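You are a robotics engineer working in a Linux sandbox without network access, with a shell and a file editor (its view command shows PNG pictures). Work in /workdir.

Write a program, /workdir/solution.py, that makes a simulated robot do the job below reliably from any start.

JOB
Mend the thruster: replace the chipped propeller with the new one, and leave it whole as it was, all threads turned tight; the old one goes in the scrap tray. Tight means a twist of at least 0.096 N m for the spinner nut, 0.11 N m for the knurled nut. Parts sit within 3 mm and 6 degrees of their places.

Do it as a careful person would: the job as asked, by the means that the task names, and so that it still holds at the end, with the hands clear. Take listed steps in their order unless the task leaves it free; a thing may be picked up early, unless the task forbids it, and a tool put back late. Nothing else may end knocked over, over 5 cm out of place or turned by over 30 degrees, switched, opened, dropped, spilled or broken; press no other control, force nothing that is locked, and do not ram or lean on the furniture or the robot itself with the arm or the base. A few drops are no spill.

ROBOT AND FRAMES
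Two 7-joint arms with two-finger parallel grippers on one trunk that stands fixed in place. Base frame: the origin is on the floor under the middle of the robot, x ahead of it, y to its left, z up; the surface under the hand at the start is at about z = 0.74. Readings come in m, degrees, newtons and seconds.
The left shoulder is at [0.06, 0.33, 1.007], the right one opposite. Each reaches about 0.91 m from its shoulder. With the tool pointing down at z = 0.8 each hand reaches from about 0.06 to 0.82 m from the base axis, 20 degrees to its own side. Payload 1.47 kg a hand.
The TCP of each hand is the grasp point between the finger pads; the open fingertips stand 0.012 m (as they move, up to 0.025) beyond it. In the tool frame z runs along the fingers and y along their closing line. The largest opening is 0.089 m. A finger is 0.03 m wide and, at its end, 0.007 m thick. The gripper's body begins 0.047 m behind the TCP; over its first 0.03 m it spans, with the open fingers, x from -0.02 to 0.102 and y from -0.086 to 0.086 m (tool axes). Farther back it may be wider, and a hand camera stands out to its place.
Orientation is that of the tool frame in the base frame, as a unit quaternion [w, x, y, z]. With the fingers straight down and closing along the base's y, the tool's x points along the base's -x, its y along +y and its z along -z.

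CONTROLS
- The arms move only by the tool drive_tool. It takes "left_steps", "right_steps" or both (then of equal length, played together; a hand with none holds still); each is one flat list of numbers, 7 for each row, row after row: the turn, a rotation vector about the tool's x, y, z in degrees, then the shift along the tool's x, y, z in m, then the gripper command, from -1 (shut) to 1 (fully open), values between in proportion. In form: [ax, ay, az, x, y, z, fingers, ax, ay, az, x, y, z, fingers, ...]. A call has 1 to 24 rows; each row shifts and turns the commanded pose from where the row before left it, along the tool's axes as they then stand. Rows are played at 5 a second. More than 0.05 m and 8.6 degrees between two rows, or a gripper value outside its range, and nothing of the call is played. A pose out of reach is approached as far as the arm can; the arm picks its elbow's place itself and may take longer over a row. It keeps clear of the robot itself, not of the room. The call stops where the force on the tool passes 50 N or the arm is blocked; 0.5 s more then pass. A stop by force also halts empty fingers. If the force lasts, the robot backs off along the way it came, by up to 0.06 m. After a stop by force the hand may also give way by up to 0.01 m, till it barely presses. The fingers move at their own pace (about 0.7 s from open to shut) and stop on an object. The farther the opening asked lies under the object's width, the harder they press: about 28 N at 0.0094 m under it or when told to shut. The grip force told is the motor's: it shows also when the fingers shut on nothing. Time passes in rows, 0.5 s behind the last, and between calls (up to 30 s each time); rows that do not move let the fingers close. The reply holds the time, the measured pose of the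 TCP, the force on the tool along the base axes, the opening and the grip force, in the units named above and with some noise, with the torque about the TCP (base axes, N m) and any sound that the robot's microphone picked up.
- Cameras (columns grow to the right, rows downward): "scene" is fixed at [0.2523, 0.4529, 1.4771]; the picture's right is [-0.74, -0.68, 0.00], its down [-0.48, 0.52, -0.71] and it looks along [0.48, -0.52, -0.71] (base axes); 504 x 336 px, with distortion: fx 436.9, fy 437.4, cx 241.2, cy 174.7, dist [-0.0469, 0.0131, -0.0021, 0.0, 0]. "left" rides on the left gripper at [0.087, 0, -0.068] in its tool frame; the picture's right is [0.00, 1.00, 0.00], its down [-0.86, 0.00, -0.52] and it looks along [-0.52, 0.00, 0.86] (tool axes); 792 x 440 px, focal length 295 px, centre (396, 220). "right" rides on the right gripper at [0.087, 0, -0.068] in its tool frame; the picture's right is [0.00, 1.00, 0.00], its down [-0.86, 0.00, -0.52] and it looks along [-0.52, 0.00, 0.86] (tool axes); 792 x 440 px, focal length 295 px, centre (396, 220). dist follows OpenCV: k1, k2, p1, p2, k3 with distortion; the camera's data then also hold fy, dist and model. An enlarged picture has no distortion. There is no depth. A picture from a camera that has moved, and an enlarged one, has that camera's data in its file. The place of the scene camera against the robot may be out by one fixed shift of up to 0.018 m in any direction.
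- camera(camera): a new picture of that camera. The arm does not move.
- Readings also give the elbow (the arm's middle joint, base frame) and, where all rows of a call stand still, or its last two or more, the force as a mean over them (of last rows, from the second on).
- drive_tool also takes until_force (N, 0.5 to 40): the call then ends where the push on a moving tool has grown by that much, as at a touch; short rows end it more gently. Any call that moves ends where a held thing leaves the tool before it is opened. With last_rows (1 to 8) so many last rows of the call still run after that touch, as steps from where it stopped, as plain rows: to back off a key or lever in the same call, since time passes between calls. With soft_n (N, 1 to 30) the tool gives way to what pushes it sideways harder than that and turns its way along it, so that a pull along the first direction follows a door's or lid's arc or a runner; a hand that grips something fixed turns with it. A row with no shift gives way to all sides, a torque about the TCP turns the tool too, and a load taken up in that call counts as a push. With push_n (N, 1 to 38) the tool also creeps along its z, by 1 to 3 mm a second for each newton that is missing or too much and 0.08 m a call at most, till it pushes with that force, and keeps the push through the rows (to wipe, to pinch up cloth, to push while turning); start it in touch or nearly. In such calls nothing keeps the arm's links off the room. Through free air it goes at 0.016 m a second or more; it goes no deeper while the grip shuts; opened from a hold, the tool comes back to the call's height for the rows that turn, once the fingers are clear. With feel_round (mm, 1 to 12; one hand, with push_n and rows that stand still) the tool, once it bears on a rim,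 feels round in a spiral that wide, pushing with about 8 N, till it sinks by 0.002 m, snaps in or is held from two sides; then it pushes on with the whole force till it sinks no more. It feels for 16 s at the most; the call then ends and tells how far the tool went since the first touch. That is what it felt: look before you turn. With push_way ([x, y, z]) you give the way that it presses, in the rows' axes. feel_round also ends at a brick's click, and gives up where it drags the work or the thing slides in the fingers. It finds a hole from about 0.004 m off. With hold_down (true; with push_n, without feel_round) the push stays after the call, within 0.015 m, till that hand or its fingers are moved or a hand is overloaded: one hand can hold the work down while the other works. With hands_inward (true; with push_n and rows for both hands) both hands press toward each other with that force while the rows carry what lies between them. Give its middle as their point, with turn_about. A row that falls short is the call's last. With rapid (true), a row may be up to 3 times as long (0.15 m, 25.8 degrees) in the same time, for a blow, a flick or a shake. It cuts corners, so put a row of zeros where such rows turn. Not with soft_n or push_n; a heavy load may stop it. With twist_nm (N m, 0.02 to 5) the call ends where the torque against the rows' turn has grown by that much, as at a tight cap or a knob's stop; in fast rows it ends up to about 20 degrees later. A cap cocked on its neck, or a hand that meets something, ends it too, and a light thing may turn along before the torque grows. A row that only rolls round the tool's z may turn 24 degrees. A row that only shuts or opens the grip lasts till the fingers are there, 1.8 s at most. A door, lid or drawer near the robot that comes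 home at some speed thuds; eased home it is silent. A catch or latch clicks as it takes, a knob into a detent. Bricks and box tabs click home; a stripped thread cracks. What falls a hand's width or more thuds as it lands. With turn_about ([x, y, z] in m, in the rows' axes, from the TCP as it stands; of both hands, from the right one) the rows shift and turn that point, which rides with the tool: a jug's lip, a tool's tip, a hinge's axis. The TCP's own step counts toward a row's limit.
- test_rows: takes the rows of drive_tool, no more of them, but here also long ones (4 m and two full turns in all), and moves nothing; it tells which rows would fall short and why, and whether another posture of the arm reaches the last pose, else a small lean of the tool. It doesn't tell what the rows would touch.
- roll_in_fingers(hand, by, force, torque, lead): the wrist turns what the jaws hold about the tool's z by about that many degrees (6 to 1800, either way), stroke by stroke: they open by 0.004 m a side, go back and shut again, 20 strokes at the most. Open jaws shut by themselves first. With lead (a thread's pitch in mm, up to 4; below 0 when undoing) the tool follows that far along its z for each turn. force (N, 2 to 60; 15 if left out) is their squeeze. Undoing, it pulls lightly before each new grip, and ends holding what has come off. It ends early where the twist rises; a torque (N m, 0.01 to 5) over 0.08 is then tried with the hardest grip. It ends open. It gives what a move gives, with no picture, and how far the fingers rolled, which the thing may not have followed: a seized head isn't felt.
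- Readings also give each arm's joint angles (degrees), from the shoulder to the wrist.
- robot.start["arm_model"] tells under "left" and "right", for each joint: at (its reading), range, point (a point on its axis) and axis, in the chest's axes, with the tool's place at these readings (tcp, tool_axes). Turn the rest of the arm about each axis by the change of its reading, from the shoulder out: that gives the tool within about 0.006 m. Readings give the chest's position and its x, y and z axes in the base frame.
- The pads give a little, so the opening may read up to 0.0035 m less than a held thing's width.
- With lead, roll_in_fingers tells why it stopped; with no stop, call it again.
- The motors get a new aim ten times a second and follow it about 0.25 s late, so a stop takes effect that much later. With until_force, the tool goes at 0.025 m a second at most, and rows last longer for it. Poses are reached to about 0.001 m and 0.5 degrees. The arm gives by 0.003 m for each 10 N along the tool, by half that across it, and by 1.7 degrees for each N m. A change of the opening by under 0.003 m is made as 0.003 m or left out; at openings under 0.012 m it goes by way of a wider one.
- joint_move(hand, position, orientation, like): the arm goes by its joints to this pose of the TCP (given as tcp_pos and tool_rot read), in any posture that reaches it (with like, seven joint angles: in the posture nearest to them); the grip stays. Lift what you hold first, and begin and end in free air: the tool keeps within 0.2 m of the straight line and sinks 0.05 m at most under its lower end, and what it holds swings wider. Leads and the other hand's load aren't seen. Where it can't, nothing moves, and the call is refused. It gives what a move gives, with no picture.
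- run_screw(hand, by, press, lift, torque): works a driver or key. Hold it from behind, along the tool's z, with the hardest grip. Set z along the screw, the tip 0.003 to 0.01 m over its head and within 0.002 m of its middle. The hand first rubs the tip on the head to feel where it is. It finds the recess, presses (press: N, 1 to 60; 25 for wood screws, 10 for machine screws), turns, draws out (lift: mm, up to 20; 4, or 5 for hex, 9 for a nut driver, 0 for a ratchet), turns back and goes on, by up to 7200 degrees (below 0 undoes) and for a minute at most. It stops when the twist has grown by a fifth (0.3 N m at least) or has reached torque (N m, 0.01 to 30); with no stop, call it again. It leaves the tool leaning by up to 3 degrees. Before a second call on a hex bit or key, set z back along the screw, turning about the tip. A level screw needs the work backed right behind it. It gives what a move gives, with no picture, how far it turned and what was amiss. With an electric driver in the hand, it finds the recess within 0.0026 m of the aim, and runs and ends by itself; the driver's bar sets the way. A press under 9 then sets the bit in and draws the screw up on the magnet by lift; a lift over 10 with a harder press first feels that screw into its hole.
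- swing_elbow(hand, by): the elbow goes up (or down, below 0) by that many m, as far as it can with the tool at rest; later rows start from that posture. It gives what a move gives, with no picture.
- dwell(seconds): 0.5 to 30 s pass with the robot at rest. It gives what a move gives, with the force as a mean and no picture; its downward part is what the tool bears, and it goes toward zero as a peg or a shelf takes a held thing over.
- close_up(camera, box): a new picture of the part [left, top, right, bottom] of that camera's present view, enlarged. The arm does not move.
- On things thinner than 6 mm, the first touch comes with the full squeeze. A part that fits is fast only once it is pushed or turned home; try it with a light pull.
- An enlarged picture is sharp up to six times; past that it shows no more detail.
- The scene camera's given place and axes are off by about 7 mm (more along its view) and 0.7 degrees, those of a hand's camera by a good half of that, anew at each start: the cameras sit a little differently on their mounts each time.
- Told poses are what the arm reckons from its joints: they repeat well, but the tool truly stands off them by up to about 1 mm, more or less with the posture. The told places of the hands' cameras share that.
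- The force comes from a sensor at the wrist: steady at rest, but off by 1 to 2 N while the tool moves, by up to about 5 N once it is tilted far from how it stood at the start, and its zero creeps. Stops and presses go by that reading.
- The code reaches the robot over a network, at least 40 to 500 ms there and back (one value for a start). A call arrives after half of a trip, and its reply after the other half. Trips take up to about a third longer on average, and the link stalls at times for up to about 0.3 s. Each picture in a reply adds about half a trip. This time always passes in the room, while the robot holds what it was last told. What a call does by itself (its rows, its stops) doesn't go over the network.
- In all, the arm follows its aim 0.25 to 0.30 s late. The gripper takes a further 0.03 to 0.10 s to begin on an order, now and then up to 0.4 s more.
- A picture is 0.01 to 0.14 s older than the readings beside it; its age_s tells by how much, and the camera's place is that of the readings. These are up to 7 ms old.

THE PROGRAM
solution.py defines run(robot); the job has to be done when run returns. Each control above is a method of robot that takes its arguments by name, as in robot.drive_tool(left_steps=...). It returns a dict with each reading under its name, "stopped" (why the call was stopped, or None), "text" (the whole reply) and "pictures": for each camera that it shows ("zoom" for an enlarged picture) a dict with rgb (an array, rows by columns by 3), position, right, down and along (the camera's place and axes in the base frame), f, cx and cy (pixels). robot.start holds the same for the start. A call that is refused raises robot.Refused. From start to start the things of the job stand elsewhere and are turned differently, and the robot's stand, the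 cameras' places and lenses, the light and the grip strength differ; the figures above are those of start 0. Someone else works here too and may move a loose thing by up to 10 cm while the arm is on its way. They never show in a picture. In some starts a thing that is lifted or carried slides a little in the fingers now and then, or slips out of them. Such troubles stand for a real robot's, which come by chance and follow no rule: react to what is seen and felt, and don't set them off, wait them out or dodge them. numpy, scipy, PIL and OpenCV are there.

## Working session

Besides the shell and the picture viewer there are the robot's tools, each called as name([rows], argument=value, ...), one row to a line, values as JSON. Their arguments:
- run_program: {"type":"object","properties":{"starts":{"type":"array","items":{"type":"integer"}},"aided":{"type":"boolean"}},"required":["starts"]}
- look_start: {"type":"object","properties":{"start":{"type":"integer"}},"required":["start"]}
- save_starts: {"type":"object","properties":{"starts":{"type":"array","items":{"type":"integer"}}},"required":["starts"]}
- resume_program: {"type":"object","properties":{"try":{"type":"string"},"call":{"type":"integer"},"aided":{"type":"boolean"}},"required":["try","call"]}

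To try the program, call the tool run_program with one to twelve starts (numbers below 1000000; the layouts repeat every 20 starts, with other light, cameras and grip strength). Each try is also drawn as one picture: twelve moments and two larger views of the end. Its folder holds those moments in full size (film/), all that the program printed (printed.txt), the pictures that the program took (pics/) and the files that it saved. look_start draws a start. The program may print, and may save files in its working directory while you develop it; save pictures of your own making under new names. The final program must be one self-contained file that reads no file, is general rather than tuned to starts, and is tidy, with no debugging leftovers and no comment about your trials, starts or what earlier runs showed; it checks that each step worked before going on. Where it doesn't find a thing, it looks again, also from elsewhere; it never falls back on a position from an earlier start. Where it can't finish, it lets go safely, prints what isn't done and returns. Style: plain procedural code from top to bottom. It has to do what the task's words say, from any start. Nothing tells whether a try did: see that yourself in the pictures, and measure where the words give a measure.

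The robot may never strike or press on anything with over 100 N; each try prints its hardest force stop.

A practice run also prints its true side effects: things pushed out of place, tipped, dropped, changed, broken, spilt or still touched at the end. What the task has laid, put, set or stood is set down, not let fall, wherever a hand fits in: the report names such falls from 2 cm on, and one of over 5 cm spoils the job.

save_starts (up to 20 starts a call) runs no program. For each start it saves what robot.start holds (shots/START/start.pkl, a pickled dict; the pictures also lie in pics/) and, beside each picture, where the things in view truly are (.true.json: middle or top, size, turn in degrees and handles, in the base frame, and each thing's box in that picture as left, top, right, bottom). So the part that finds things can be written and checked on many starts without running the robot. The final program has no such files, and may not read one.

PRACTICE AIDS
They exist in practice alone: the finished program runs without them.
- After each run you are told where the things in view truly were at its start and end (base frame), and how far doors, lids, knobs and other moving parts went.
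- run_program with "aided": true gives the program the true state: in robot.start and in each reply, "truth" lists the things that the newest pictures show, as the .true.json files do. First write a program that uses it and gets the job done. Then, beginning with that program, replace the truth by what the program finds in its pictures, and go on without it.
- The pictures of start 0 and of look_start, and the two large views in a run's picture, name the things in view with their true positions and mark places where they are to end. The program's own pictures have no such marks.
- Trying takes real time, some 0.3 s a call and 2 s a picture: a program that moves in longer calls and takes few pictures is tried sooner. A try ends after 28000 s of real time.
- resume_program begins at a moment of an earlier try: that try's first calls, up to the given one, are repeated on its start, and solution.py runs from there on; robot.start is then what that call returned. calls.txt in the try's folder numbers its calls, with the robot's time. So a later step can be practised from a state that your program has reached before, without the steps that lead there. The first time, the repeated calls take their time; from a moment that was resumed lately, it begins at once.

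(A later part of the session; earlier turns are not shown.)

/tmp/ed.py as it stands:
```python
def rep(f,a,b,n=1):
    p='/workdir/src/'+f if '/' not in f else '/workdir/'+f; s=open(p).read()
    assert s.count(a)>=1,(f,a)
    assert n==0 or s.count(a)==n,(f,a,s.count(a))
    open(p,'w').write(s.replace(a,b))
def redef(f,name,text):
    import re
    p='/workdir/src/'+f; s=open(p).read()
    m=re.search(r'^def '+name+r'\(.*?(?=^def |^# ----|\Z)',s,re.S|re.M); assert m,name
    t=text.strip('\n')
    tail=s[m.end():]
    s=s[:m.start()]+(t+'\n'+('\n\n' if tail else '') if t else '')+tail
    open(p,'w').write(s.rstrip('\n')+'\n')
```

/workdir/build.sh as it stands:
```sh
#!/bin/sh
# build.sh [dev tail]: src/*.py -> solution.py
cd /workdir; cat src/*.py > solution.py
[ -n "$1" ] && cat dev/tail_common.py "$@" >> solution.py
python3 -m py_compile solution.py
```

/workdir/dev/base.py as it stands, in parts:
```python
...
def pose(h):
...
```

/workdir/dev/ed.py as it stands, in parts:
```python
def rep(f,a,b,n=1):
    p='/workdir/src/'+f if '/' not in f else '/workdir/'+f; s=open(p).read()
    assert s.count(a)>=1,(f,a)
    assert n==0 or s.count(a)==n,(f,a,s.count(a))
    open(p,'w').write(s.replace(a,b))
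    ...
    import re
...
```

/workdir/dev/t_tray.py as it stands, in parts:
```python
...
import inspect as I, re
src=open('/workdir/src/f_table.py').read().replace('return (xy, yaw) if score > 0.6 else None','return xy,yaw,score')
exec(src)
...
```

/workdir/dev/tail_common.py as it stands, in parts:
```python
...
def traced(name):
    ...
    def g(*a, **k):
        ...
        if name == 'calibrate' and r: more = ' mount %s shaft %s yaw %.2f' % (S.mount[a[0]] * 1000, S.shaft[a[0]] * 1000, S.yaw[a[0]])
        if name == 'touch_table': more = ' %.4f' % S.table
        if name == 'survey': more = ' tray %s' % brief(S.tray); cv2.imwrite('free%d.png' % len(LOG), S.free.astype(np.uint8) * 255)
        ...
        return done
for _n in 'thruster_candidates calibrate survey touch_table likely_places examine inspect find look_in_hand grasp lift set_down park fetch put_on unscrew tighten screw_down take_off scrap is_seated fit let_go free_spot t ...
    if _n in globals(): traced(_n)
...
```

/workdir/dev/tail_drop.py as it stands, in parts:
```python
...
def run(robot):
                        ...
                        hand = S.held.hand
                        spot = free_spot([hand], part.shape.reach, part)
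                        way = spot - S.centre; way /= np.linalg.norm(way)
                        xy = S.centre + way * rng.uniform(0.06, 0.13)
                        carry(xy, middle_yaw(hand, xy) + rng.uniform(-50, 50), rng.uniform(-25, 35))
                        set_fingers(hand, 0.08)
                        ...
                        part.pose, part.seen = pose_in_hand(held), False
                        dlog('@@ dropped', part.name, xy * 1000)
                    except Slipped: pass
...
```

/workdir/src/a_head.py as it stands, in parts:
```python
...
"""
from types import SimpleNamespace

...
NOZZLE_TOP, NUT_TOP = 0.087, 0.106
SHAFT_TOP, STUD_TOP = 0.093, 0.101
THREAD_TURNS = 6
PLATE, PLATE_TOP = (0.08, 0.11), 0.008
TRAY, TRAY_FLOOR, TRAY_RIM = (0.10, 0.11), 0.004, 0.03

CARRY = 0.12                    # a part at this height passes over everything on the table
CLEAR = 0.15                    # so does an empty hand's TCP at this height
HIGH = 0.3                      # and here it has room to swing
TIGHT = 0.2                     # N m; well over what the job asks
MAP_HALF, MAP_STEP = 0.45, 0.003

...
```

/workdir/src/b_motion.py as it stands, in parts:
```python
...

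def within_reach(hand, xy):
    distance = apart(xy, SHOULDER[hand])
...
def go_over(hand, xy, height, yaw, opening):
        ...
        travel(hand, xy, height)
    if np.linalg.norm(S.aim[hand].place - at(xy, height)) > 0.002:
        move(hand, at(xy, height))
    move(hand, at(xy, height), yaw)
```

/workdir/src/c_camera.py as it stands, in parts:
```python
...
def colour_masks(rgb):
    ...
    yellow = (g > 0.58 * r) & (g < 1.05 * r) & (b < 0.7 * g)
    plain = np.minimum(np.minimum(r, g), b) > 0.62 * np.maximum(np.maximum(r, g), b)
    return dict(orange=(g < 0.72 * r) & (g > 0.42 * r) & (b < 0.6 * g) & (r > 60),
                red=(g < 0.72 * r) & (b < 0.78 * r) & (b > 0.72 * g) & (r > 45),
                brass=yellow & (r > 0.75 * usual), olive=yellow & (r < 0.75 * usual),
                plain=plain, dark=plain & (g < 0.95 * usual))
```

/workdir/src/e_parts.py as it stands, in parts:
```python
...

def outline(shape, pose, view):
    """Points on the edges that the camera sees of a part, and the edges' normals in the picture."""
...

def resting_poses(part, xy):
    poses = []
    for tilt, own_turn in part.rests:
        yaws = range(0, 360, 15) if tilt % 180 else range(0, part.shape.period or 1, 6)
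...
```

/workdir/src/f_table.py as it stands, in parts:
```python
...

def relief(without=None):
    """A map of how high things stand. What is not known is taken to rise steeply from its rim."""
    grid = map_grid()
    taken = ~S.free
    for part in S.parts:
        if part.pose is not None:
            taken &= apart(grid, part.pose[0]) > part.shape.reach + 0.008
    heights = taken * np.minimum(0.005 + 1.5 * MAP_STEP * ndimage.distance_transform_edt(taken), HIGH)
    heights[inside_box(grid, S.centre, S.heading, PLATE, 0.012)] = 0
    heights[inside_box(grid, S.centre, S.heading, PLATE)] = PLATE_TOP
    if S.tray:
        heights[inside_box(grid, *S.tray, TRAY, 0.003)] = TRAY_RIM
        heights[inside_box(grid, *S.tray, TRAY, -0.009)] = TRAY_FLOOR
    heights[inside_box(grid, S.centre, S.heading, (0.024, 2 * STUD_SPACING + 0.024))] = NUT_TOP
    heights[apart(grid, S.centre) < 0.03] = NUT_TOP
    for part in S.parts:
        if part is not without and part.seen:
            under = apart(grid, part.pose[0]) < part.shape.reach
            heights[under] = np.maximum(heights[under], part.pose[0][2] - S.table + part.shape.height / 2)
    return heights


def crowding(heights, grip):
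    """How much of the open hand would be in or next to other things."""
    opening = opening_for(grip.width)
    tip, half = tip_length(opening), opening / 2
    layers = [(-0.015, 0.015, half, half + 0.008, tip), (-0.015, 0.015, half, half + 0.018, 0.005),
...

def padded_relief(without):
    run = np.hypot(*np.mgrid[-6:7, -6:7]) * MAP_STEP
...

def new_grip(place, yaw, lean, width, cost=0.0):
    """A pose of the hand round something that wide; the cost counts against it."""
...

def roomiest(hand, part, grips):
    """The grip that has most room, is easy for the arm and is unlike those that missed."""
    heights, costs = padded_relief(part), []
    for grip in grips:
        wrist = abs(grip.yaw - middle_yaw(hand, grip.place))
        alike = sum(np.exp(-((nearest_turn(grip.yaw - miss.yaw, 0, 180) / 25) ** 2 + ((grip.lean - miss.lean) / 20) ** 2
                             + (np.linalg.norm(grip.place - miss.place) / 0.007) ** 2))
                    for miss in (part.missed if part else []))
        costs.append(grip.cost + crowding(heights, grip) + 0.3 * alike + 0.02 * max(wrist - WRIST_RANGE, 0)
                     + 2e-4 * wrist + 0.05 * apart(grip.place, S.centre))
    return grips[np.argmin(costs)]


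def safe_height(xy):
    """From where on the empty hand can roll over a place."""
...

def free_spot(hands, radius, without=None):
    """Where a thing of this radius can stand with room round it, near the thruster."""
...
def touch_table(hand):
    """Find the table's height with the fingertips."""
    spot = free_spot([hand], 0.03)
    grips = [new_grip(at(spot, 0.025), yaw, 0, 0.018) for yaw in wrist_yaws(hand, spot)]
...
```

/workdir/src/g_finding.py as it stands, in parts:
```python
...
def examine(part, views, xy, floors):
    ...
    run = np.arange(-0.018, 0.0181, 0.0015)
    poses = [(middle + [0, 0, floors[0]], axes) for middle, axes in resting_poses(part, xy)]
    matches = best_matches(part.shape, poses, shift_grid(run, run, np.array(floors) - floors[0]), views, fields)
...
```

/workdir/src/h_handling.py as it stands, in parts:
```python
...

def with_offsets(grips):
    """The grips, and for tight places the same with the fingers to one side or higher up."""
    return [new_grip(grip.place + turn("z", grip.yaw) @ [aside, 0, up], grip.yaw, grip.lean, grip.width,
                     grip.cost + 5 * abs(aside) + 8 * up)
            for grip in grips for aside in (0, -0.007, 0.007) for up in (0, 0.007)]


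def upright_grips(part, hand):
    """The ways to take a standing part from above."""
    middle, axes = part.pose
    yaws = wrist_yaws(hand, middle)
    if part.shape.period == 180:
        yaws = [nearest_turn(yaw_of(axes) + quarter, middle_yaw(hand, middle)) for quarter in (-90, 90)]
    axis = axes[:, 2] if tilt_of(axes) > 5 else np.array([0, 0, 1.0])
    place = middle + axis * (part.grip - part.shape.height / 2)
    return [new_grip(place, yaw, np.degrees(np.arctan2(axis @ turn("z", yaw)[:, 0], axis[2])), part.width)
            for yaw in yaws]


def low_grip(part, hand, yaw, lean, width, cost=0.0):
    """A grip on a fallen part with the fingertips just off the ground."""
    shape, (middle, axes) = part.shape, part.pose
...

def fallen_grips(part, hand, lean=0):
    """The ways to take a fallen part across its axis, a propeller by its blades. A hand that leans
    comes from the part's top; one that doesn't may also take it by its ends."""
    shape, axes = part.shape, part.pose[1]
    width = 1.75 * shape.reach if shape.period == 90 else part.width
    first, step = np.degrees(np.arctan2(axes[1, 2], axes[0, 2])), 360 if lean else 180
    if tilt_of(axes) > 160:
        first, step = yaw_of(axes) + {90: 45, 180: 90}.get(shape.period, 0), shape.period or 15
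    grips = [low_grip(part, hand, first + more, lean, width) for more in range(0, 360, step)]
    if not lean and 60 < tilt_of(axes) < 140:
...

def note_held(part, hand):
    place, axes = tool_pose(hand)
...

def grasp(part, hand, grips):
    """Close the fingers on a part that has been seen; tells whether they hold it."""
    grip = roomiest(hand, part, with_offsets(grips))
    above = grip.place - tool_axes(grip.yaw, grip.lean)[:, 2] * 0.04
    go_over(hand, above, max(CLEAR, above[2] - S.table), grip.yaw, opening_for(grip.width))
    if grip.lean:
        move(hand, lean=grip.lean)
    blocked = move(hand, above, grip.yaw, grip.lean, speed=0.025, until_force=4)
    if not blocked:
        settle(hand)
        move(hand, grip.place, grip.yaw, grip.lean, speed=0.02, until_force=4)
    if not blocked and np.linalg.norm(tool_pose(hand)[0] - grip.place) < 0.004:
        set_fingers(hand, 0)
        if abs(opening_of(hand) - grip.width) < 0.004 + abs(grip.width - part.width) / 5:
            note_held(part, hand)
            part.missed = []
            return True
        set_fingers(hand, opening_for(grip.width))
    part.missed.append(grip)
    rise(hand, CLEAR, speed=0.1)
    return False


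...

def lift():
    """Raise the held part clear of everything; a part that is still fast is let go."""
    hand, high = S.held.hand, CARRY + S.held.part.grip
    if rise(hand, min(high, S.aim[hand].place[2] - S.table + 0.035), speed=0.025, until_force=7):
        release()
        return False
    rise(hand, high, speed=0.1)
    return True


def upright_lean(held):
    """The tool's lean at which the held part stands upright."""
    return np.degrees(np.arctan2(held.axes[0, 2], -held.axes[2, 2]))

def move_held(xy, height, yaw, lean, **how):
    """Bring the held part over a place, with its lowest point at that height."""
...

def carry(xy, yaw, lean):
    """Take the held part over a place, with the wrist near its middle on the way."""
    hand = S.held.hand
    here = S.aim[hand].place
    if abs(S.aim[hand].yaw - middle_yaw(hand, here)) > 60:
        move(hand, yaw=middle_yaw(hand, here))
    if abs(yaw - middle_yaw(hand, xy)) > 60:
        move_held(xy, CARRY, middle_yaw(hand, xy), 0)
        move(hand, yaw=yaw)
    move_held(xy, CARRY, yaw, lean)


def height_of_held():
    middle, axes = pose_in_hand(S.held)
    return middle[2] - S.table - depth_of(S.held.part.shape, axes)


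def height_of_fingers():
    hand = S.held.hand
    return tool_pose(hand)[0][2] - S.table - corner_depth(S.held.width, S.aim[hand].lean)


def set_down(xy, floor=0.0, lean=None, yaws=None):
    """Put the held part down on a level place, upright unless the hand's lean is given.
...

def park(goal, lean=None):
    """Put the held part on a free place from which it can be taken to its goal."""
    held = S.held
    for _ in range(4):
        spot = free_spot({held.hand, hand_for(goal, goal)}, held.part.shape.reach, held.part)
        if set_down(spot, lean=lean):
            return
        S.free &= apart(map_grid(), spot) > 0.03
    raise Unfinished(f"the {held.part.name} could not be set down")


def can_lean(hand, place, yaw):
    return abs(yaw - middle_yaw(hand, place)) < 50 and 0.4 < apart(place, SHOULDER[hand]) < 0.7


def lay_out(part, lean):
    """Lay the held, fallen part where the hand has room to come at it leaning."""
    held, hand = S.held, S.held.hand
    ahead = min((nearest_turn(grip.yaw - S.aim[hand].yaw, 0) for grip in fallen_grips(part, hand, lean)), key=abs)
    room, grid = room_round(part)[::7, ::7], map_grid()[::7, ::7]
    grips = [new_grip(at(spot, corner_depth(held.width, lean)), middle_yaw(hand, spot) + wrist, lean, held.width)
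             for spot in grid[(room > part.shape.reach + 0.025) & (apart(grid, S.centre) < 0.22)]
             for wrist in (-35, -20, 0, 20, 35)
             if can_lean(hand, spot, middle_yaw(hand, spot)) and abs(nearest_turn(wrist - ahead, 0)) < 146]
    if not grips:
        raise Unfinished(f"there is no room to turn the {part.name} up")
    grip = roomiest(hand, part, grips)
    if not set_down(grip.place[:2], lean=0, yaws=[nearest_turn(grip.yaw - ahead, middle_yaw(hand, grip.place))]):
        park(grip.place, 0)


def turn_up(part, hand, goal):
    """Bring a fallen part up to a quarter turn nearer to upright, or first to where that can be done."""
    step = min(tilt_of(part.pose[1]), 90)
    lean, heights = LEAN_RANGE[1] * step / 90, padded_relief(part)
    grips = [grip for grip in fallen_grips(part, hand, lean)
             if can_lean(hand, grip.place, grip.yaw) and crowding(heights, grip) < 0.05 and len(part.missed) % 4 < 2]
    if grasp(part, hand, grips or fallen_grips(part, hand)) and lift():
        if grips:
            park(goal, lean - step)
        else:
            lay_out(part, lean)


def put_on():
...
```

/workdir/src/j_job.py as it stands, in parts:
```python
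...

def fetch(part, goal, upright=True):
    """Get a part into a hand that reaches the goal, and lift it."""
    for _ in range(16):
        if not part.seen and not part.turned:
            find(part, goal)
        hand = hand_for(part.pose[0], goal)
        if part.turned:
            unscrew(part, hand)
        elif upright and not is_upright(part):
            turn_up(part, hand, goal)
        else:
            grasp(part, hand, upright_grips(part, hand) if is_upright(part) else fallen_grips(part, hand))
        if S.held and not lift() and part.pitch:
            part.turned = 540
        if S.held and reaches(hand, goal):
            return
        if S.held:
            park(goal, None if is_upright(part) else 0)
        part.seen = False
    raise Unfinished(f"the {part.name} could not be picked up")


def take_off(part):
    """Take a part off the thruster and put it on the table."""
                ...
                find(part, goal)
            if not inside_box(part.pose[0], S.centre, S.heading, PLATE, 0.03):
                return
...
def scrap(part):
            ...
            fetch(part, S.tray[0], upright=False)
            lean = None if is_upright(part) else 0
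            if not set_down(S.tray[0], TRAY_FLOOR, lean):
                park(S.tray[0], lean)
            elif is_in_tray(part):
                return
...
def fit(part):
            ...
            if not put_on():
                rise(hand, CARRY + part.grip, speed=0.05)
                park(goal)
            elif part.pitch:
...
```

```bash
cd /workdir && cat > /tmp/e2.py <<'EOF'
exec(open('/workdir/dev/ed.py').read())
rep('a_head.py','PLATE, PLATE_TOP = (0.08, 0.11), 0.008','PLATE, PLATE_TOP = (0.08, 0.13), 0.01')
rep('a_head.py','''CARRY = 0.12                    # a part at this height passes over everything on the table
CLEAR = 0.15                    # so does an empty hand's TCP at this height
''','''LOW = 0.045                     # a part at this height passes over the tray and loose parts,
OVER = 0.12                     # at this one over the thruster;
CLEAR = 0.15                    # so does an empty hand with its TCP here,
''')
rep('a_head.py','HIGH = 0.3                      # and here it has room to swing','HIGH = 0.3                      # and here it has room to swing.')
rep('a_head.py','MAP_HALF, MAP_STEP = 0.45, 0.003','MAP_HALF, MAP_STEP, MAP_LAYER = 0.45, 0.003, 0.002')
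redef('b_motion.py','move','''
def move(hand, place=None, yaw=None, lean=0.0, point=(0, 0, 0), via=(), speed=0.2, **guard):
    """Take a point that rides with the tool to a place, along straight lines.
    Returns why the move was stopped, or None."""
    aim = S.aim[hand]
    start, first_lean, row_turn = aim.place + aim.axes @ point, aim.lean, 7
    place = start if place is None else np.asarray(place, float)
    yaw = aim.yaw if yaw is None else yaw
    near_and_upright = np.linalg.norm(place - start) < 0.003 and lean == 0 and abs(aim.lean) < 2
    if near_and_upright and abs(yaw - aim.yaw) > row_turn and not np.any(point):
        start, first_lean, row_turn, speed = np.array([*place[:2], start[2]]), lean, 23, 0.004
    corners = np.array([start, *via, place])
    run = np.cumsum([0, *np.linalg.norm(np.diff(corners, axis=0), axis=1)])
    count = int(np.ceil(max(1, run[-1] / (speed * ROW_TIME), np.hypot(yaw - aim.yaw, lean - first_lean) / row_turn)))
    rows, last, last_axes = [], aim.place, aim.axes
    for share in np.linspace(0, 1, count + 1):
        axes = tool_axes(aim.yaw + share * (yaw - aim.yaw), first_lean + share * (lean - first_lean))
        here = np.array([np.interp(share * run[-1], run, values) for values in corners.T]) - axes @ point
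        row = [*Rotation.from_matrix(last_axes.T @ axes).as_rotvec(degrees=True), *last_axes.T @ (here - last)]
        if np.abs(row).max() > 1e-7:
            rows.append([round(float(value), 7) for value in row] + [S.fingers[hand]])
        last, last_axes = here, axes
    for first in range(0, len(rows), 24):
        reply = command("drive_tool", **{hand + "_steps": sum(rows[first:first + 24], [])}, **guard)
        why = reply["stopped"] or ("out of reach" if "out of reach" in reply["text"] else None)
        if why:
            adopt_reading(hand)
            if "left the tool" in why:
                settle(hand)
            return why
    S.aim[hand] = SimpleNamespace(place=last, axes=last_axes, yaw=yaw, lean=lean)
    return None
''')
rep('b_motion.py','''    if np.linalg.norm(S.aim[hand].place - at(xy, height)) > 0.002:
        move(hand, at(xy, height))
    move(hand, at(xy, height), yaw)
''','''    if np.linalg.norm(S.aim[hand].place - at(xy, height)) > 0.002:
        move(hand, at(xy, height))
    move(hand, at(xy, height), yaw)
    if opening_of(hand) < opening - 0.003 or opening_of(hand) > opening + 0.01:
        set_fingers(hand, opening)
''')
rep('b_motion.py','def within_reach(','''def can_lean(hand, place, yaw):
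    return abs(yaw - middle_yaw(hand, place)) < 50 and 0.4 < apart(place, SHOULDER[hand]) < 0.7


def within_reach(''')
rep('c_camera.py','''    plain = np.minimum''','''    patches, count = ndimage.label(yellow)
    shine = (np.bincount(patches[r > 0.75 * usual], minlength=count + 1) / np.bincount(patches.ravel()).clip(1))[patches]
    plain = np.minimum''')
rep('c_camera.py','brass=yellow & (r > 0.75 * usual), olive=yellow & (r < 0.75 * usual),','brass=yellow & (shine > 0.05), olive=yellow & (shine < 0.25),')
rep('e_parts.py','''def resting_poses(part, xy):
    poses = []
    for tilt, own_turn in part.rests:''','''def resting_poses(part, xy, propped=False):
    """The ways a part can lie on level ground, or also propped on something."""
    poses = []
    for tilt, own_turn in part.rests + [(tilt, 0) for tilt in (25, 55, 125, 155) if propped]:''')
rep('e_parts.py','''def outline(''','''def body_points(part, axes):
    """Points on a part that is turned like this, from its middle."""
    half = part.shape.height / 2
    return (np.array([*part.shape.points, [0, 0, 2 * half]]) - [0, 0, half]) @ axes.T


def outline(''')
rep('g_finding.py','for middle, axes in resting_poses(part, xy)]','for middle, axes in resting_poses(part, xy, propped=True)]')
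f='f_table.py'
redef(f,'relief','''
def relief(without=None):
    """A map of how high things stand. What is not known is taken to rise steeply from its rim."""
    grid = map_grid()
    taken = ~S.free
    for part in S.parts:
        if part.pose is not None:
            taken &= apart(grid, part.pose[0]) > part.shape.reach + 0.008
    heights = taken * np.minimum(0.005 + 1.5 * MAP_STEP * ndimage.distance_transform_edt(taken), HIGH)
    heights[inside_box(grid, S.centre, S.heading, PLATE, 0.015)] = 0
    if S.tray:
        heights[inside_box(grid, *S.tray, TRAY, 0.015)] = 0
        heights[inside_box(grid, *S.tray, TRAY, 0.002)] = TRAY_RIM
        heights[inside_box(grid, *S.tray, TRAY, -0.009)] = TRAY_FLOOR
    heights[inside_box(grid, S.centre, S.heading, PLATE)] = PLATE_TOP
    heights[inside_box(grid, S.centre, S.heading, (0.014, 2 * STUD_SPACING + 0.014))] = STUD_TOP
    heights[apart(grid, S.centre) < 0.022] = SHAFT_TOP
    for part in S.parts:
        if part is not without and part.seen:
            middle, points = part.pose[0], part.pose[0] + body_points(part, part.pose[1])
            under = np.zeros(heights.shape, np.uint8)
            for row, column in map_cell(points).round().astype(int).tolist():
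                cv2.line(under, (column, row), tuple(map_cell(middle).round().astype(int).tolist()[::-1]), 1, 2)
            heights = np.maximum(heights, under * (points[:, 2].max() - S.table))
    return heights
''')
redef(f,'crowding','''
def gap_maps(without):
    """For each layer over the table, a map of the level distance to things (below 0 within them)."""
    heights, layers = relief(without), []
    for height in np.arange(0, 0.2, MAP_LAYER):
        free = (heights <= height).astype(np.uint8)
        layers.append(cv2.distanceTransform(free, cv2.DIST_L2, 5) - cv2.distanceTransform(1 - free, cv2.DIST_L2, 5)
                      + 0.5 - free)
    return np.clip(np.array(layers) * MAP_STEP, -0.05, 0.05)


@cache
def hand_points(opening):
    """Points that fill the fingers, their links, the body, the camera and the wrist, in the tool's frame."""
    tip, half = tip_length(opening), opening / 2
    boxes = [(-0.015, 0.015, half, half + 0.008, tip - 0.01, tip), (-0.015, 0.015, half, half + 0.016, -0.015, tip - 0.01),
             (-0.02, 0.02, 0, min(half + 0.045, 0.086), -0.047, -0.015), (-0.022, 0.022, 0, 0.08, -0.08, -0.047),
             (0.02, 0.102, 0, 0.05, -0.08, -0.047), (-0.05, 0.06, 0, 0.07, -0.2, -0.09)]
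    points = []
    for box in boxes:
        step = 0.008 if box[5] > -0.05 else 0.02
        points.extend(shift_grid(*(np.linspace(a, b, int((b - a) / step) + 2) for a, b in zip(box[::2], box[1::2]))))
    return np.concatenate([points, np.array(points) * [1, -1, 1]])


def crowding(gaps, grip):
    """0 where the open hand has room, 1 where it touches something, more where it is in it."""
    points = hand_points(round(opening_for(grip.width), 3)) @ tool_axes(grip.yaw, grip.lean).T + grip.place
    layer = np.ceil((points[:, 2] - S.table) / MAP_LAYER)
    gap = ndimage.map_coordinates(gaps, [layer, *map_cell(points).T], order=1, mode="nearest").min()
    return np.exp(-max(gap, 0) / 0.003) + 100 * max(-gap, 0)
''')
redef(f,'padded_relief','')
redef(f,'new_grip','''
def new_grip(place, yaw, lean, width, cost=0.0, rough=False):
    """A pose of the hand round something that wide; the cost counts against it.
    A rough grip may turn the part."""
    return SimpleNamespace(place=place, yaw=yaw, lean=lean, width=width, cost=cost, rough=rough)
''')
redef(f,'roomiest','''
def roomiest(hand, part, grips):
    """The grip that has most room, is easy for the arm and is unlike those that missed."""
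    gaps, costs = gap_maps(part), []
    for grip in grips:
        wrist = abs(grip.yaw - middle_yaw(hand, grip.place))
        strain = (2e-4 * wrist + 0.02 * max(wrist - WRIST_RANGE, 0) + 1e-4 * abs(grip.lean) * max(wrist - 50, 0)
                  + 2 * (grip.lean > 35 and not can_lean(hand, grip.place, grip.yaw)))
        alike = sum(np.exp(-(nearest_turn(grip.yaw - miss.yaw, 0, 180) / 30) ** 2 - ((grip.lean - miss.lean) / 30) ** 2
                           - (np.linalg.norm(grip.place - miss.place) / 0.012) ** 2)
                    for miss in (part.missed if part else []))
        costs.append(grip.cost + crowding(gaps, grip) + strain + 0.5 * alike)
    return grips[np.argmin(costs)]
''')
redef(f,'free_spot','''
def free_spots(hands, radius, without=None):
    """Places near the thruster where a thing of this radius has room round it, each with a cost."""
    grid, room = map_grid(), room_round(without)
    score = (np.minimum(room - radius, 0.04) - 0.06 * apart(grid, S.centre) - (room < radius + 0.005)
             - 0.3 * np.maximum(np.abs(grid[..., 0] - S.centre[0] + 0.05) - 0.05, 0))
    for hand in hands:
        score -= np.maximum(np.abs(apart(grid, SHOULDER[hand]) - 0.47) - 0.17, 0)
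    if score.max() < -0.5:
        raise Unfinished("there is no room on the table")
    return [(grid[cell][:2], 20 * (score.max() - score[cell]))
            for cell in peaks(score, 0.03 / MAP_STEP, 16, score.max() - 0.03)]
''')
rep(f,'spot = free_spot([hand], 0.03)','spot, _ = free_spots([hand], 0.03)[0]')
rep('a_head.py','from types import','from functools import cache\nfrom types import')
h='h_handling.py'
redef(h,'can_lean','')
redef(h,'with_offsets','''
def with_offsets(grips):
    """The grips, and for tight places the same with the fingers to one side or higher up."""
    return [new_grip(grip.place + turn("z", grip.yaw) @ [aside, 0, up], grip.yaw, grip.lean, grip.width,
                     grip.cost + 5 * abs(aside) + 10 * up, grip.rough)
            for grip in grips for aside in (0, -0.007, 0.007) for up in (0, 0.005, 0.0095)]
''')
redef(h,'upright_grips','''
def upright_grips(part, hand):
    """The ways to take a standing part from above; the nozzle's ears must stay clear of the fingers."""
    middle, axes = part.pose
    yaws, costs = wrist_yaws(hand, middle), 0 * wrist_yaws(hand, middle)
    if part.shape.period == 180:
        offsets = np.array([-40, -20, 0, 20, 40] * 2)
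        yaws = nearest_turn(yaw_of(axes) + np.repeat([-90, 90], 5) + offsets, middle_yaw(hand, middle))
        costs = 0.002 * np.abs(offsets)
    axis = axes[:, 2] if tilt_of(axes) > 5 else np.array([0, 0, 1.0])
    place = middle + axis * (part.grip - part.shape.height / 2)
    return [new_grip(place, yaw, np.degrees(np.arctan2(axis @ turn("z", yaw)[:, 0], axis[2])), part.width, cost)
            for yaw, cost in zip(yaws, costs)]
''')
redef(h,'low_grips' if False else 'low_grip','''
def low_grips(part, hand, yaws, lean, cost=0.0, rough=False):
    """Grips round the whole of a part, with the fingertips just off the ground."""
    middle, axes = part.pose
    points, grips = body_points(part, axes), []
    for yaw in yaws:
        ahead, across, up = (points @ turn("z", yaw)).T
        between = across[np.abs(ahead) < FINGER_HALF + 0.008]
        width = np.ptp(between)
        corner = tool_axes(yaw, lean) @ [-FINGER_HALF * min(lean / 45, 1), 0, tip_length(width)]
        place = middle - corner + turn("z", yaw)[:, 1] * (between.min() + width / 2)
        place[2] = middle[2] + up.min() + 0.0015 + corner_depth(width, lean)
        if opening_for(width) < FULL_OPENING:
            grips.append(new_grip(place, nearest_turn(yaw, middle_yaw(hand, middle)), lean, width, cost, rough))
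    return grips


def rough_grips(part, hand):
    """Ways to get a part out of a tight place, from any side."""
    return [grip for lean in (0, -15, -27, 30, 55)
            for grip in low_grips(part, hand, wrist_yaws(hand, part.pose[0]), lean, 0.25 + 0.002 * abs(lean), True)]
''')
redef(h,'fallen_grips','''
def fallen_grips(part, hand, lean=0):
    """The ways to take a fallen part across its axis; a hand that leans comes from its top."""
    period, axes = part.shape.period, part.pose[1]
    first, step = np.degrees(np.arctan2(axes[1, 2], axes[0, 2])), 360 if lean else 180
    if tilt_of(axes) > 160:
        first, step = yaw_of(axes) + {90: 45, 180: 90}.get(period, 0), period or 15
    return low_grips(part, hand, first + np.arange(0, 360, step), lean)
''')
redef(h,'note_held','''
def note_held(part, hand, rough=False):
    place, axes = tool_pose(hand)
    S.held = SimpleNamespace(part=part, hand=hand, width=opening_of(hand), rough=rough, axes=axes.T @ part.pose[1],
                             middle=(part.pose[0] - place) @ axes * [1, 0, 1])
''')
redef(h,'grasp','''
def grasp(part, hand, grips):
    """Close the fingers on a part that has been seen; tells whether they hold it."""
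    grip = roomiest(hand, part, with_offsets(grips))
    above = grip.place - tool_axes(grip.yaw, grip.lean)[:, 2] * 0.04
    go_over(hand, above, max(CLEAR, above[2] - S.table), grip.yaw, opening_for(grip.width))
    move(hand, lean=grip.lean)
    if not move(hand, above, grip.yaw, grip.lean, speed=0.025, until_force=4):
        settle(hand)
        move(hand, grip.place, grip.yaw, grip.lean, speed=0.02, until_force=4)
        if np.linalg.norm(tool_pose(hand)[0] - grip.place) < 0.004:
            set_fingers(hand, 0)
            if 0.7 * min(part.width, part.shape.height) < opening_of(hand) < grip.width + 0.004:
                note_held(part, hand, grip.rough)
                part.missed = []
                return True
            set_fingers(hand, opening_for(grip.width))
        move(hand, above, grip.yaw, grip.lean, speed=0.025, until_force=15)
    part.missed.append(grip)
    rise(hand, CLEAR, speed=0.06)
    return False
''')
redef(h,'lift','''
def lift():
    """Raise the held part clear of what it stood in or on; a part that is still fast is let go."""
    hand, height = S.held.hand, height_of_held()
    way = (OVER if height > LOW else LOW) - height
    goal = S.aim[hand].place[2] - S.table + way
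    if rise(hand, goal - max(way - 0.04, 0), speed=0.025, until_force=7):
        release()
        return False
    rise(hand, goal, speed=0.1)
    return True
''')
redef(h,'move_held','''
def move_held(xy, height, yaw, lean, via=(), **how):
    """Bring the held part over a place, with its lowest point at that height."""
    held = S.held
    depth = depth_of(held.part.shape, tool_axes(yaw, lean) @ held.axes)
    return move(held.hand, at(xy, height + depth), yaw, lean, held.middle,
                [at(spot, level + depth) for spot, level in via], **how)
''')
redef(h,'carry','''
def carry(xy, yaw, lean):
    """Take the held part over a place, no higher than it has to go.
    The wrist rolls where the part is low, and stays within a quarter turn of its middle on the way."""
    held, hand = S.held, S.held.hand
    here, heights, grid = pose_in_hand(held)[0][:2], relief(held.part), map_grid()
    way = np.linspace(here, xy[:2], 2 + int(apart(here, xy) / 0.01))
    needs = np.array([heights[apart(grid, spot) < held.width / 2 + 0.055].max() + 0.015 for spot in way])
    levels = np.clip((np.minimum(needs, OVER) - 2 * apart(way[:, None], way)).max(1), LOW, OVER)
    if abs(S.aim[hand].lean) > 2:
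        move_held(here, levels[0], S.aim[hand].yaw, 0)
    wrists = S.aim[hand].yaw - middle_yaw(hand, here), yaw - middle_yaw(hand, xy)
    wrist = np.clip(wrists[int(levels[0] < levels[-1])], -90, 90)
    if abs(wrist - wrists[0]) > 30:
        move(hand, yaw=middle_yaw(hand, here) + wrist)
    via = list(zip(way, levels))
    if abs(wrist - wrists[1]) > 30:
        move_held(xy, levels[-1], middle_yaw(hand, xy) + wrist, 0, via, speed=0.15)
        move(hand, yaw=yaw)
    else:
        move_held(xy, levels[-1], yaw, 0, via, speed=0.15)
    move_held(xy, levels[-1], yaw, lean)
''')
redef(h,'set_down','''
def set_down(spots, floor=0.0, lean=None, yaw=None):
    """Put the held part down on the best of some level places; unless the hand's lean is given,
    a part that stood is put upright. Tells whether it got down to there."""
    held, hand, upright = S.held, S.held.hand, lean is None and is_upright(S.held.part)
    lean = np.clip(upright_lean(held), *LEAN_RANGE) if upright else lean or 0
    grips = [new_grip(at(xy, floor + held.part.shape.height / 2) - tool_axes(each, lean) @ held.middle,
                      each, lean, held.width, cost + 1e-4 * abs(each - S.aim[hand].yaw))
             for xy, cost in spots for each in (wrist_yaws(hand, xy) if yaw is None else [yaw])]
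    grip = roomiest(hand, held.part, grips)
    xy, yaw = grip.place + tool_axes(grip.yaw, lean) @ held.middle, grip.yaw
    carry(xy, yaw, lean)
    if height_of_held() > LOW + 0.01:
        move_held(xy, LOW, yaw, lean, speed=0.1)
    touched = move_held(xy, floor + 0.015, yaw, lean, speed=0.025, until_force=4)
    if not touched:
        if upright and look_in_hand():
            lean = np.clip(upright_lean(held), *LEAN_RANGE)
        lowest = min(-0.008, height_of_held() - height_of_fingers() - 0.003)
        touched = move_held(xy, floor + lowest, yaw, lean, speed=0.01, until_force=3)
    if not touched or min(height_of_held(), height_of_fingers() + 0.003) > floor + 0.007:
        S.free &= apart(map_grid(), xy) > 0.02
        move_held(xy, max(LOW, height_of_held() + 0.02), yaw, lean, speed=0.06)
        return False
    release()
    back = S.aim[hand].place - S.aim[hand].axes[:, 2] * 0.03
    move(hand, at(back, CLEAR), lean=lean, via=[back], speed=0.08)
    return True
''')
redef(h,'park','''
def park(goal, lean=None):
    """Put the held part on a free place from which it can be taken to its goal."""
    held = S.held
    for _ in range(4):
        if set_down(free_spots({held.hand, hand_for(goal, goal)}, held.part.shape.reach, held.part), lean=lean):
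            return
    raise Unfinished(f"the {held.part.name} could not be set down")
''')
redef(h,'lay_out','''
def lay_out(part, lean):
    """Lay the held, fallen part where the hand has room to come at it leaning."""
    held, hand = S.held, S.held.hand
    ahead = min((nearest_turn(grip.yaw - S.aim[hand].yaw, 0) for grip in fallen_grips(part, hand, lean)),
                key=abs, default=0)
    room, grid = room_round(part)[::7, ::7], map_grid()[::7, ::7]
    grips = [new_grip(at(spot, corner_depth(held.width, lean)), middle_yaw(hand, spot) + wrist, lean, held.width,
                      0.3 * apart(spot, S.centre))
             for spot in grid[(room > part.shape.reach + 0.025) & (apart(grid, S.centre) < 0.22)]
             for wrist in (-35, -20, 0, 20, 35)
             if can_lean(hand, spot, middle_yaw(hand, spot)) and abs(nearest_turn(wrist - ahead, 0)) < 146]
    if not grips:
        raise Unfinished(f"there is no room to turn the {part.name} up")
    grip = roomiest(hand, part, grips)
    if not set_down([(grip.place, 0)], yaw=nearest_turn(grip.yaw - ahead, middle_yaw(hand, grip.place))):
        park(grip.place)
''')
redef(h,'turn_up','''
def turn_up(part, hand, goal):
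    """Bring a fallen part up to a quarter turn nearer to upright, or first to where that can be done."""
    step = min(tilt_of(part.pose[1]), 90)
    lean, gaps = LEAN_RANGE[1] * step / 90, gap_maps(part)
    grips = [grip for grip in fallen_grips(part, hand, lean)
             if can_lean(hand, grip.place, grip.yaw) and crowding(gaps, grip) < 0.1 and len(part.missed) < 2]
    if grasp(part, hand, grips or fallen_grips(part, hand) + rough_grips(part, hand)) and lift():
        if grips:
            park(goal, lean - step)
        else:
            lay_out(part, lean)
''')
redef(h,'put_on','''
def seat_yaw(seat_axes, near):
    """The hand's yaw at which the held part is turned as it belongs."""
    held = S.held
    own_yaw = yaw_of(tool_axes(0, upright_lean(held)) @ held.axes)
    return nearest_turn(yaw_of(seat_axes) - own_yaw, near, held.part.shape.period) if held.part.shape.period else near


def put_on():
    """Slide the held part over its stud or the shaft; tells whether it went on."""
    held, hand, part = S.held, S.held.hand, S.held.part
    seat, seat_axes = seat_of(part, hand)
    top = SHAFT_TOP if part.stud is None and part.shape.period != 180 else STUD_TOP
    yaw = seat_yaw(seat_axes, middle_yaw(hand, seat))
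    carry(seat, yaw, 0)
    for nudge in ((0, 0), (0, 0), (1, 0), (-1, 0), (0, 1), (0, -1), (1.5, 1.5), (-1.5, -1.5), (1.5, -1.5), (-1.5, 1.5)):
        look_in_hand()
        lean, yaw = upright_lean(held), seat_yaw(seat_axes, yaw)
        if abs(lean) > 12 or abs(held.middle[0]) > 0.012:
            return False
        xy = seat[:2] + turn("z", yaw)[:2, :2] @ nudge * 0.0011
        move_held(xy, top + 0.004, yaw, lean, [(xy, max(height_of_held(), top + 0.004))], speed=0.06)
        settle(hand)
        move_held(xy, top + 0.003, yaw, lean)
        move_held(xy, part.seat - 0.003, yaw, lean, speed=0.012, until_force=6)
        if height_of_held() < part.seat + (0.009 if part.pitch else 0.002):
            return True
        move(hand, S.aim[hand].place + [0, 0, top + 0.006 - height_of_held()], lean=lean, speed=0.03)
    return False
''')
j='j_job.py'
redef(j,'fetch','''
def fetch(part, goal, upright=True):
    """Get a part into a hand that reaches the goal, and lift it; if asked, standing and in a true grip."""
    for _ in range(16):
        if not part.seen and not part.turned:
            find(part, goal)
        hand = hand_for(part.pose[0], goal)
        if part.turned:
            unscrew(part, hand)
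        elif upright and not is_upright(part):
            turn_up(part, hand, goal)
        else:
            grips = upright_grips(part, hand) if is_upright(part) else fallen_grips(part, hand)
            grasp(part, hand, grips + rough_grips(part, hand))
        if S.held and not lift() and part.pitch:
            part.turned = 540
        if S.held and reaches(hand, goal) and not (upright and S.held.rough):
            return
        if S.held:
            park(goal)
        part.seen = False
    raise Unfinished(f"the {part.name} could not be picked up")
''')
rep(j,'park(goal, None if is_upright(part) else 0)','park(goal)')
rep(j,'''            lean = None if is_upright(part) else 0
            if not set_down(S.tray[0], TRAY_FLOOR, lean):
                park(S.tray[0], lean)
''','''            if not set_down([(S.tray[0], 0)], TRAY_FLOOR):
                park(S.tray[0])
''')
rep(j,'''                rise(hand, CARRY + part.grip, speed=0.05)
                park(goal)''','''                rise(hand, OVER + part.grip, speed=0.05)
                park(goal)''')
rep(j,'PLATE, 0.03):','PLATE, 0.02):')
EOF
python3 /tmp/e2.py && grep -n "CARRY\|padded_relief\|free_spot(" src/*.py; python3 --version; grep -n "top = " /tmp/src_bak1/h_handling.py
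```

```text
Python 3.13.15
188:    top = SHAFT_TOP if part.stud is None else STUD_TOP
```

```bash
cd /workdir && cat > /tmp/e3.py <<'EOF'
exec(open('/workdir/dev/ed.py').read())
h='h_handling.py'
rep(h,'top = SHAFT_TOP if part.stud is None and part.shape.period != 180 else STUD_TOP','top = SHAFT_TOP if part.stud is None else STUD_TOP')
redef(h,'lift','''
def passing_heights(way):
    """How high the held part has to be at these places."""
    heights, grid = relief(S.held.part), map_grid()
    return np.clip([heights[apart(grid, xy) < S.held.width / 2 + 0.055].max() + 0.015 for xy in way], LOW, OVER)


def lift():
    """Raise the held part clear of what is near; a part that is still fast is let go."""
    hand = S.held.hand
    start = S.aim[hand].place[2] - S.table
    end = start + passing_heights([pose_in_hand(S.held)[0]])[0] - height_of_held()
    if rise(hand, min(end, start + 0.04), speed=0.025, until_force=7):
        release()
        return False
    rise(hand, end - 0.002, speed=0.1)
    return True
''')
rep(h,'''    here, heights, grid = pose_in_hand(held)[0][:2], relief(held.part), map_grid()
''','''    here = pose_in_hand(held)[0][:2]
''')
rep(h,'''    needs = np.array([heights[apart(grid, spot) < held.width / 2 + 0.055].max() + 0.015 for spot in way])
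    levels = np.clip((np.minimum(needs, OVER) - 2 * apart(way[:, None], way)).max(1), LOW, OVER)
''','''    levels = (passing_heights(way) - 2 * apart(way[:, None], way)).max(1)
''')
rep('dev/tail_drop.py','spot = free_spot([hand], part.shape.reach, part)','spots = free_spots([hand], part.shape.reach, part); spot = spots[rng.integers(len(spots))][0]')
rep('dev/tail_drop.py','rng.uniform(0.06, 0.13)','rng.uniform(0.05, 0.12)')
rep('dev/tail_drop.py','rng.uniform(-25, 35)','rng.uniform(-10, 35)')
rep('dev/tail_drop.py',"dlog('@@ dropped', part.name, xy * 1000)","dlog('@@ dropped', part.name, part.pose[0] * 1000)")
rep('dev/tail_common.py','free_spot turn_up','roomiest turn_up')
rep('dev/tail_common.py',"        if name == 'touch_table'","        if name == 'roomiest': more = ' %s wrist %.0f lean %.0f w %.1f cost %.2f crowd %.2f rough %s' % (r.place * 1000, r.yaw - middle_yaw(a[0], r.place), r.lean, r.width * 1000, r.cost, crowding(gap_maps(a[1]), r), r.rough)\n        if name == 'touch_table'")
EOF
python3 /tmp/e3.py && cat > /tmp/t.py <<'EOF'
exec(open('/workdir/dev/lib.py').read())
import time
S.parts=list_parts(); S.centre=np.array([.535,.03]); S.heading=0; S.tray=(np.array([.516,-.107]),154-90)
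V=list(each('runs/012_start7',lambda v:v.caller=='survey' and v.n<40))[-3:]
S.free=ndimage.binary_closing(np.any([bare_table(v) for v in V],axis=0)); S.tray=tray_in(V); print(S.tray)
S.shaft={h:S.centre for h in SIDE}; S.studs={h:stud_places(S.centre,0) for h in SIDE}; S.yaw={h:0 for h in SIDE}
for p in S.parts[:5]: p.pose,p.seen=seat_of(p,'left'),True
def show(part,hand,grips):
    t=time.time(); g=roomiest(hand,part,with_offsets(grips)); print(part.name,len(grips),g.place*1000,'wrist %.0f lean %.0f w %.1f cost %.2f crowd %.2f'%(g.yaw-middle_yaw(hand,g.place),g.lean,g.width*1000,g.cost,crowding(gap_maps(part),g)),g.rough,'%.1fs'%(time.time()-t))
new=S.parts[5]; ax=turn('z',-33)@turn('y',122)@turn('z',36); new.pose=(at([.474,.077],depth_of(new.shape,ax)),ax); new.seen=True
show(new,'left',fallen_grips(new,'left')+rough_grips(new,'left'))
ims=[relief()]
for k in (0,1,2): S.parts[k].pose=(at([.42,.12-.1*k],S.parts[k].shape.height/2),np.eye(3))
sp=S.parts[3]; show(sp,'left',upright_grips(sp,'left'))
ax=turn('z',60)@turn('y',90); sp.pose=(at([.52,-.031],.02),ax)
for h in SIDE: show(sp,h,fallen_grips(sp,h)+rough_grips(sp,h))
for k in (0,2,4): show(S.parts[k],'left',upright_grips(S.parts[k],'left')+rough_grips(S.parts[k],'left'))
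ims.append(relief())
print([(np.round(x*1000).tolist(),round(c,2)) for x,c in free_spots(['left'],0.011)])
sheet([np.dstack([np.sqrt(i/.12)*255]*3)[60:240,60:240] for i in ims],2,'/tmp/a.png',3)
EOF
python3 /tmp/t.py
```

```text
(array([ 0.51, -0.1 ]), 63)
new propeller 97 [471.24  79.34 769.72] wrist 15 lean 30 w 35.4 cost 0.31 crowd 0.01 True 0.5s
spinner nut 19 [535.  30. 858.] wrist -60 lean 0 w 20.0 cost 0.10 crowd 0.03 False 0.3s
spinner nut 97 [518.33 -34.36 789.86] wrist 90 lean 30 w 21.7 cost 0.41 crowd 0.34 True 0.5s
spinner nut 97 [517.75 -35.16 787.43] wrist 15 lean 55 w 22.3 cost 0.49 crowd 0.32 True 0.5s
knurled nut 114 [420.  120.  768.5] wrist -45 lean 0 w 22.0 cost 0.00 crowd 0.00 False 0.5s
nozzle 55 [420. -80. 785.] wrist -41 lean 0 w 58.0 cost 0.05 crowd 0.00 False 0.4s
chipped propeller 114 [535.    30.   826.06] wrist -30 lean 0 w 41.6 cost 0.30 crowd 0.12 True 0.5s
[([469.0, 168.0], np.float64(0.0)), ([439.0, 180.0], np.float64(0.03)), ([466.0, 198.0], np.float64(0.03)), ([436.0, 210.0], np.float64(0.06)), ([487.0, 342.0], np.float64(0.2)), ([409.0, 183.0], np.float64(0.21)), ([433.0, -189.0], np.float64(0.24)), ([478.0, 228.0], np.float64(0.24)), ([406.0, 213.0], np.float64(0.26)), ([472.0, 429.0], np.float64(0.3)), ([475.0, 372.0], np.float64(0.32)), ([457.0, 336.0], np.float64(0.32)), ([382.0, 69.0], np.float64(0.32)), ([403.0, -183.0], np.float64(0.33)), ([496.0, 150.0], np.float64(0.33)), ([415.0, 69.0], np.float64(0.34))]
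```

View /tmp/a.png

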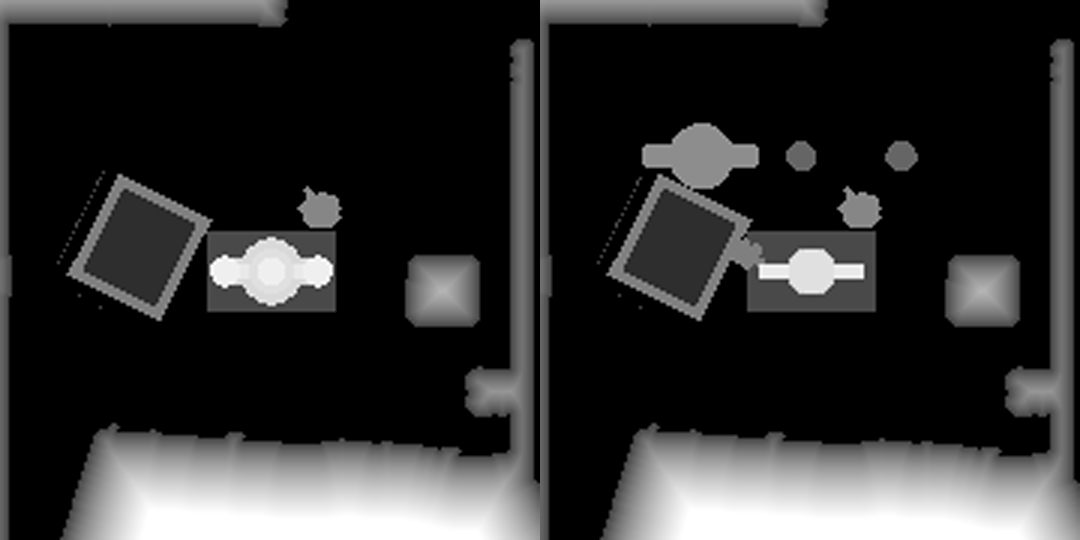

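```bash
cd /workdir && cat > /tmp/e4.py <<'EOF'
exec(open('/workdir/dev/ed.py').read())
rep('f_table.py','''    heights[inside_box(grid, S.centre, S.heading, (0.014, 2 * STUD_SPACING + 0.014))] = STUD_TOP
    heights[apart(grid, S.centre) < 0.022] = SHAFT_TOP
''','''    heights[inside_box(grid, S.centre, S.heading, (0.01, 2 * STUD_SPACING)) | (apart(grid, S.centre) < 0.021)] = MOTOR_TOP
    heights[apart(grid, S.centre) < 0.004] = SHAFT_TOP
    for stud in stud_places(S.centre, S.heading):
        heights[apart(grid, stud) < 0.007] = STUD_TOP
''')
rep('a_head.py','SHAFT_TOP, STUD_TOP = 0.093, 0.101','MOTOR_TOP, SHAFT_TOP, STUD_TOP = 0.054, 0.093, 0.101')
EOF
python3 /tmp/e4.py; python3 /tmp/t.py | head -9; ./build.sh dev/tail_drop.py; rm -f runs/009*/views.pkl
```

```text
(array([ 0.51, -0.1 ]), 63)
new propeller 97 [471.24  79.34 769.72] wrist 15 lean 30 w 35.4 cost 0.31 crowd 0.01 True 0.5s
spinner nut 19 [535.   30.  848.5] wrist -15 lean 0 w 20.0 cost 0.00 crowd 0.02 False 0.4s
spinner nut 97 [518.33 -34.36 789.86] wrist 90 lean 30 w 21.7 cost 0.41 crowd 0.34 True 0.5s
spinner nut 97 [517.75 -35.16 787.43] wrist 15 lean 55 w 22.3 cost 0.49 crowd 0.23 True 0.5s
knurled nut 114 [420.  120.  768.5] wrist -45 lean 0 w 22.0 cost 0.00 crowd 0.00 False 0.6s
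nozzle 55 [420. -80. 785.] wrist -41 lean 0 w 58.0 cost 0.05 crowd 0.00 False 0.4s
chipped propeller 114 [535.  30. 836.] wrist -15 lean 0 w 14.8 cost 0.00 crowd 0.04 False 0.5s
[([469.0, 168.0], np.float64(0.0)), ([439.0, 180.0], np.float64(0.03)), ([466.0, 198.0], np.float64(0.03)), ([436.0, 210.0], np.float64(0.06)), ([487.0, 342.0], np.float64(0.2)), ([409.0, 183.0], np.float64(0.21)), ([433.0, -189.0], np.float64(0.24)), ([478.0, 228.0], np.float64(0.24)), ([406.0, 213.0], np.float64(0.26)), ([472.0, 429.0], np.float64(0.3)), ([475.0, 372.0], np.float64(0.32)), ([457.0, 336.0], np.float64(0.32)), ([382.0, 69.0], np.float64(0.32)), ([403.0, -183.0], np.float64(0.33)), ([496.0, 150.0], np.float64(0.33)), ([415.0, 69.0], np.float64(0.34))]
```

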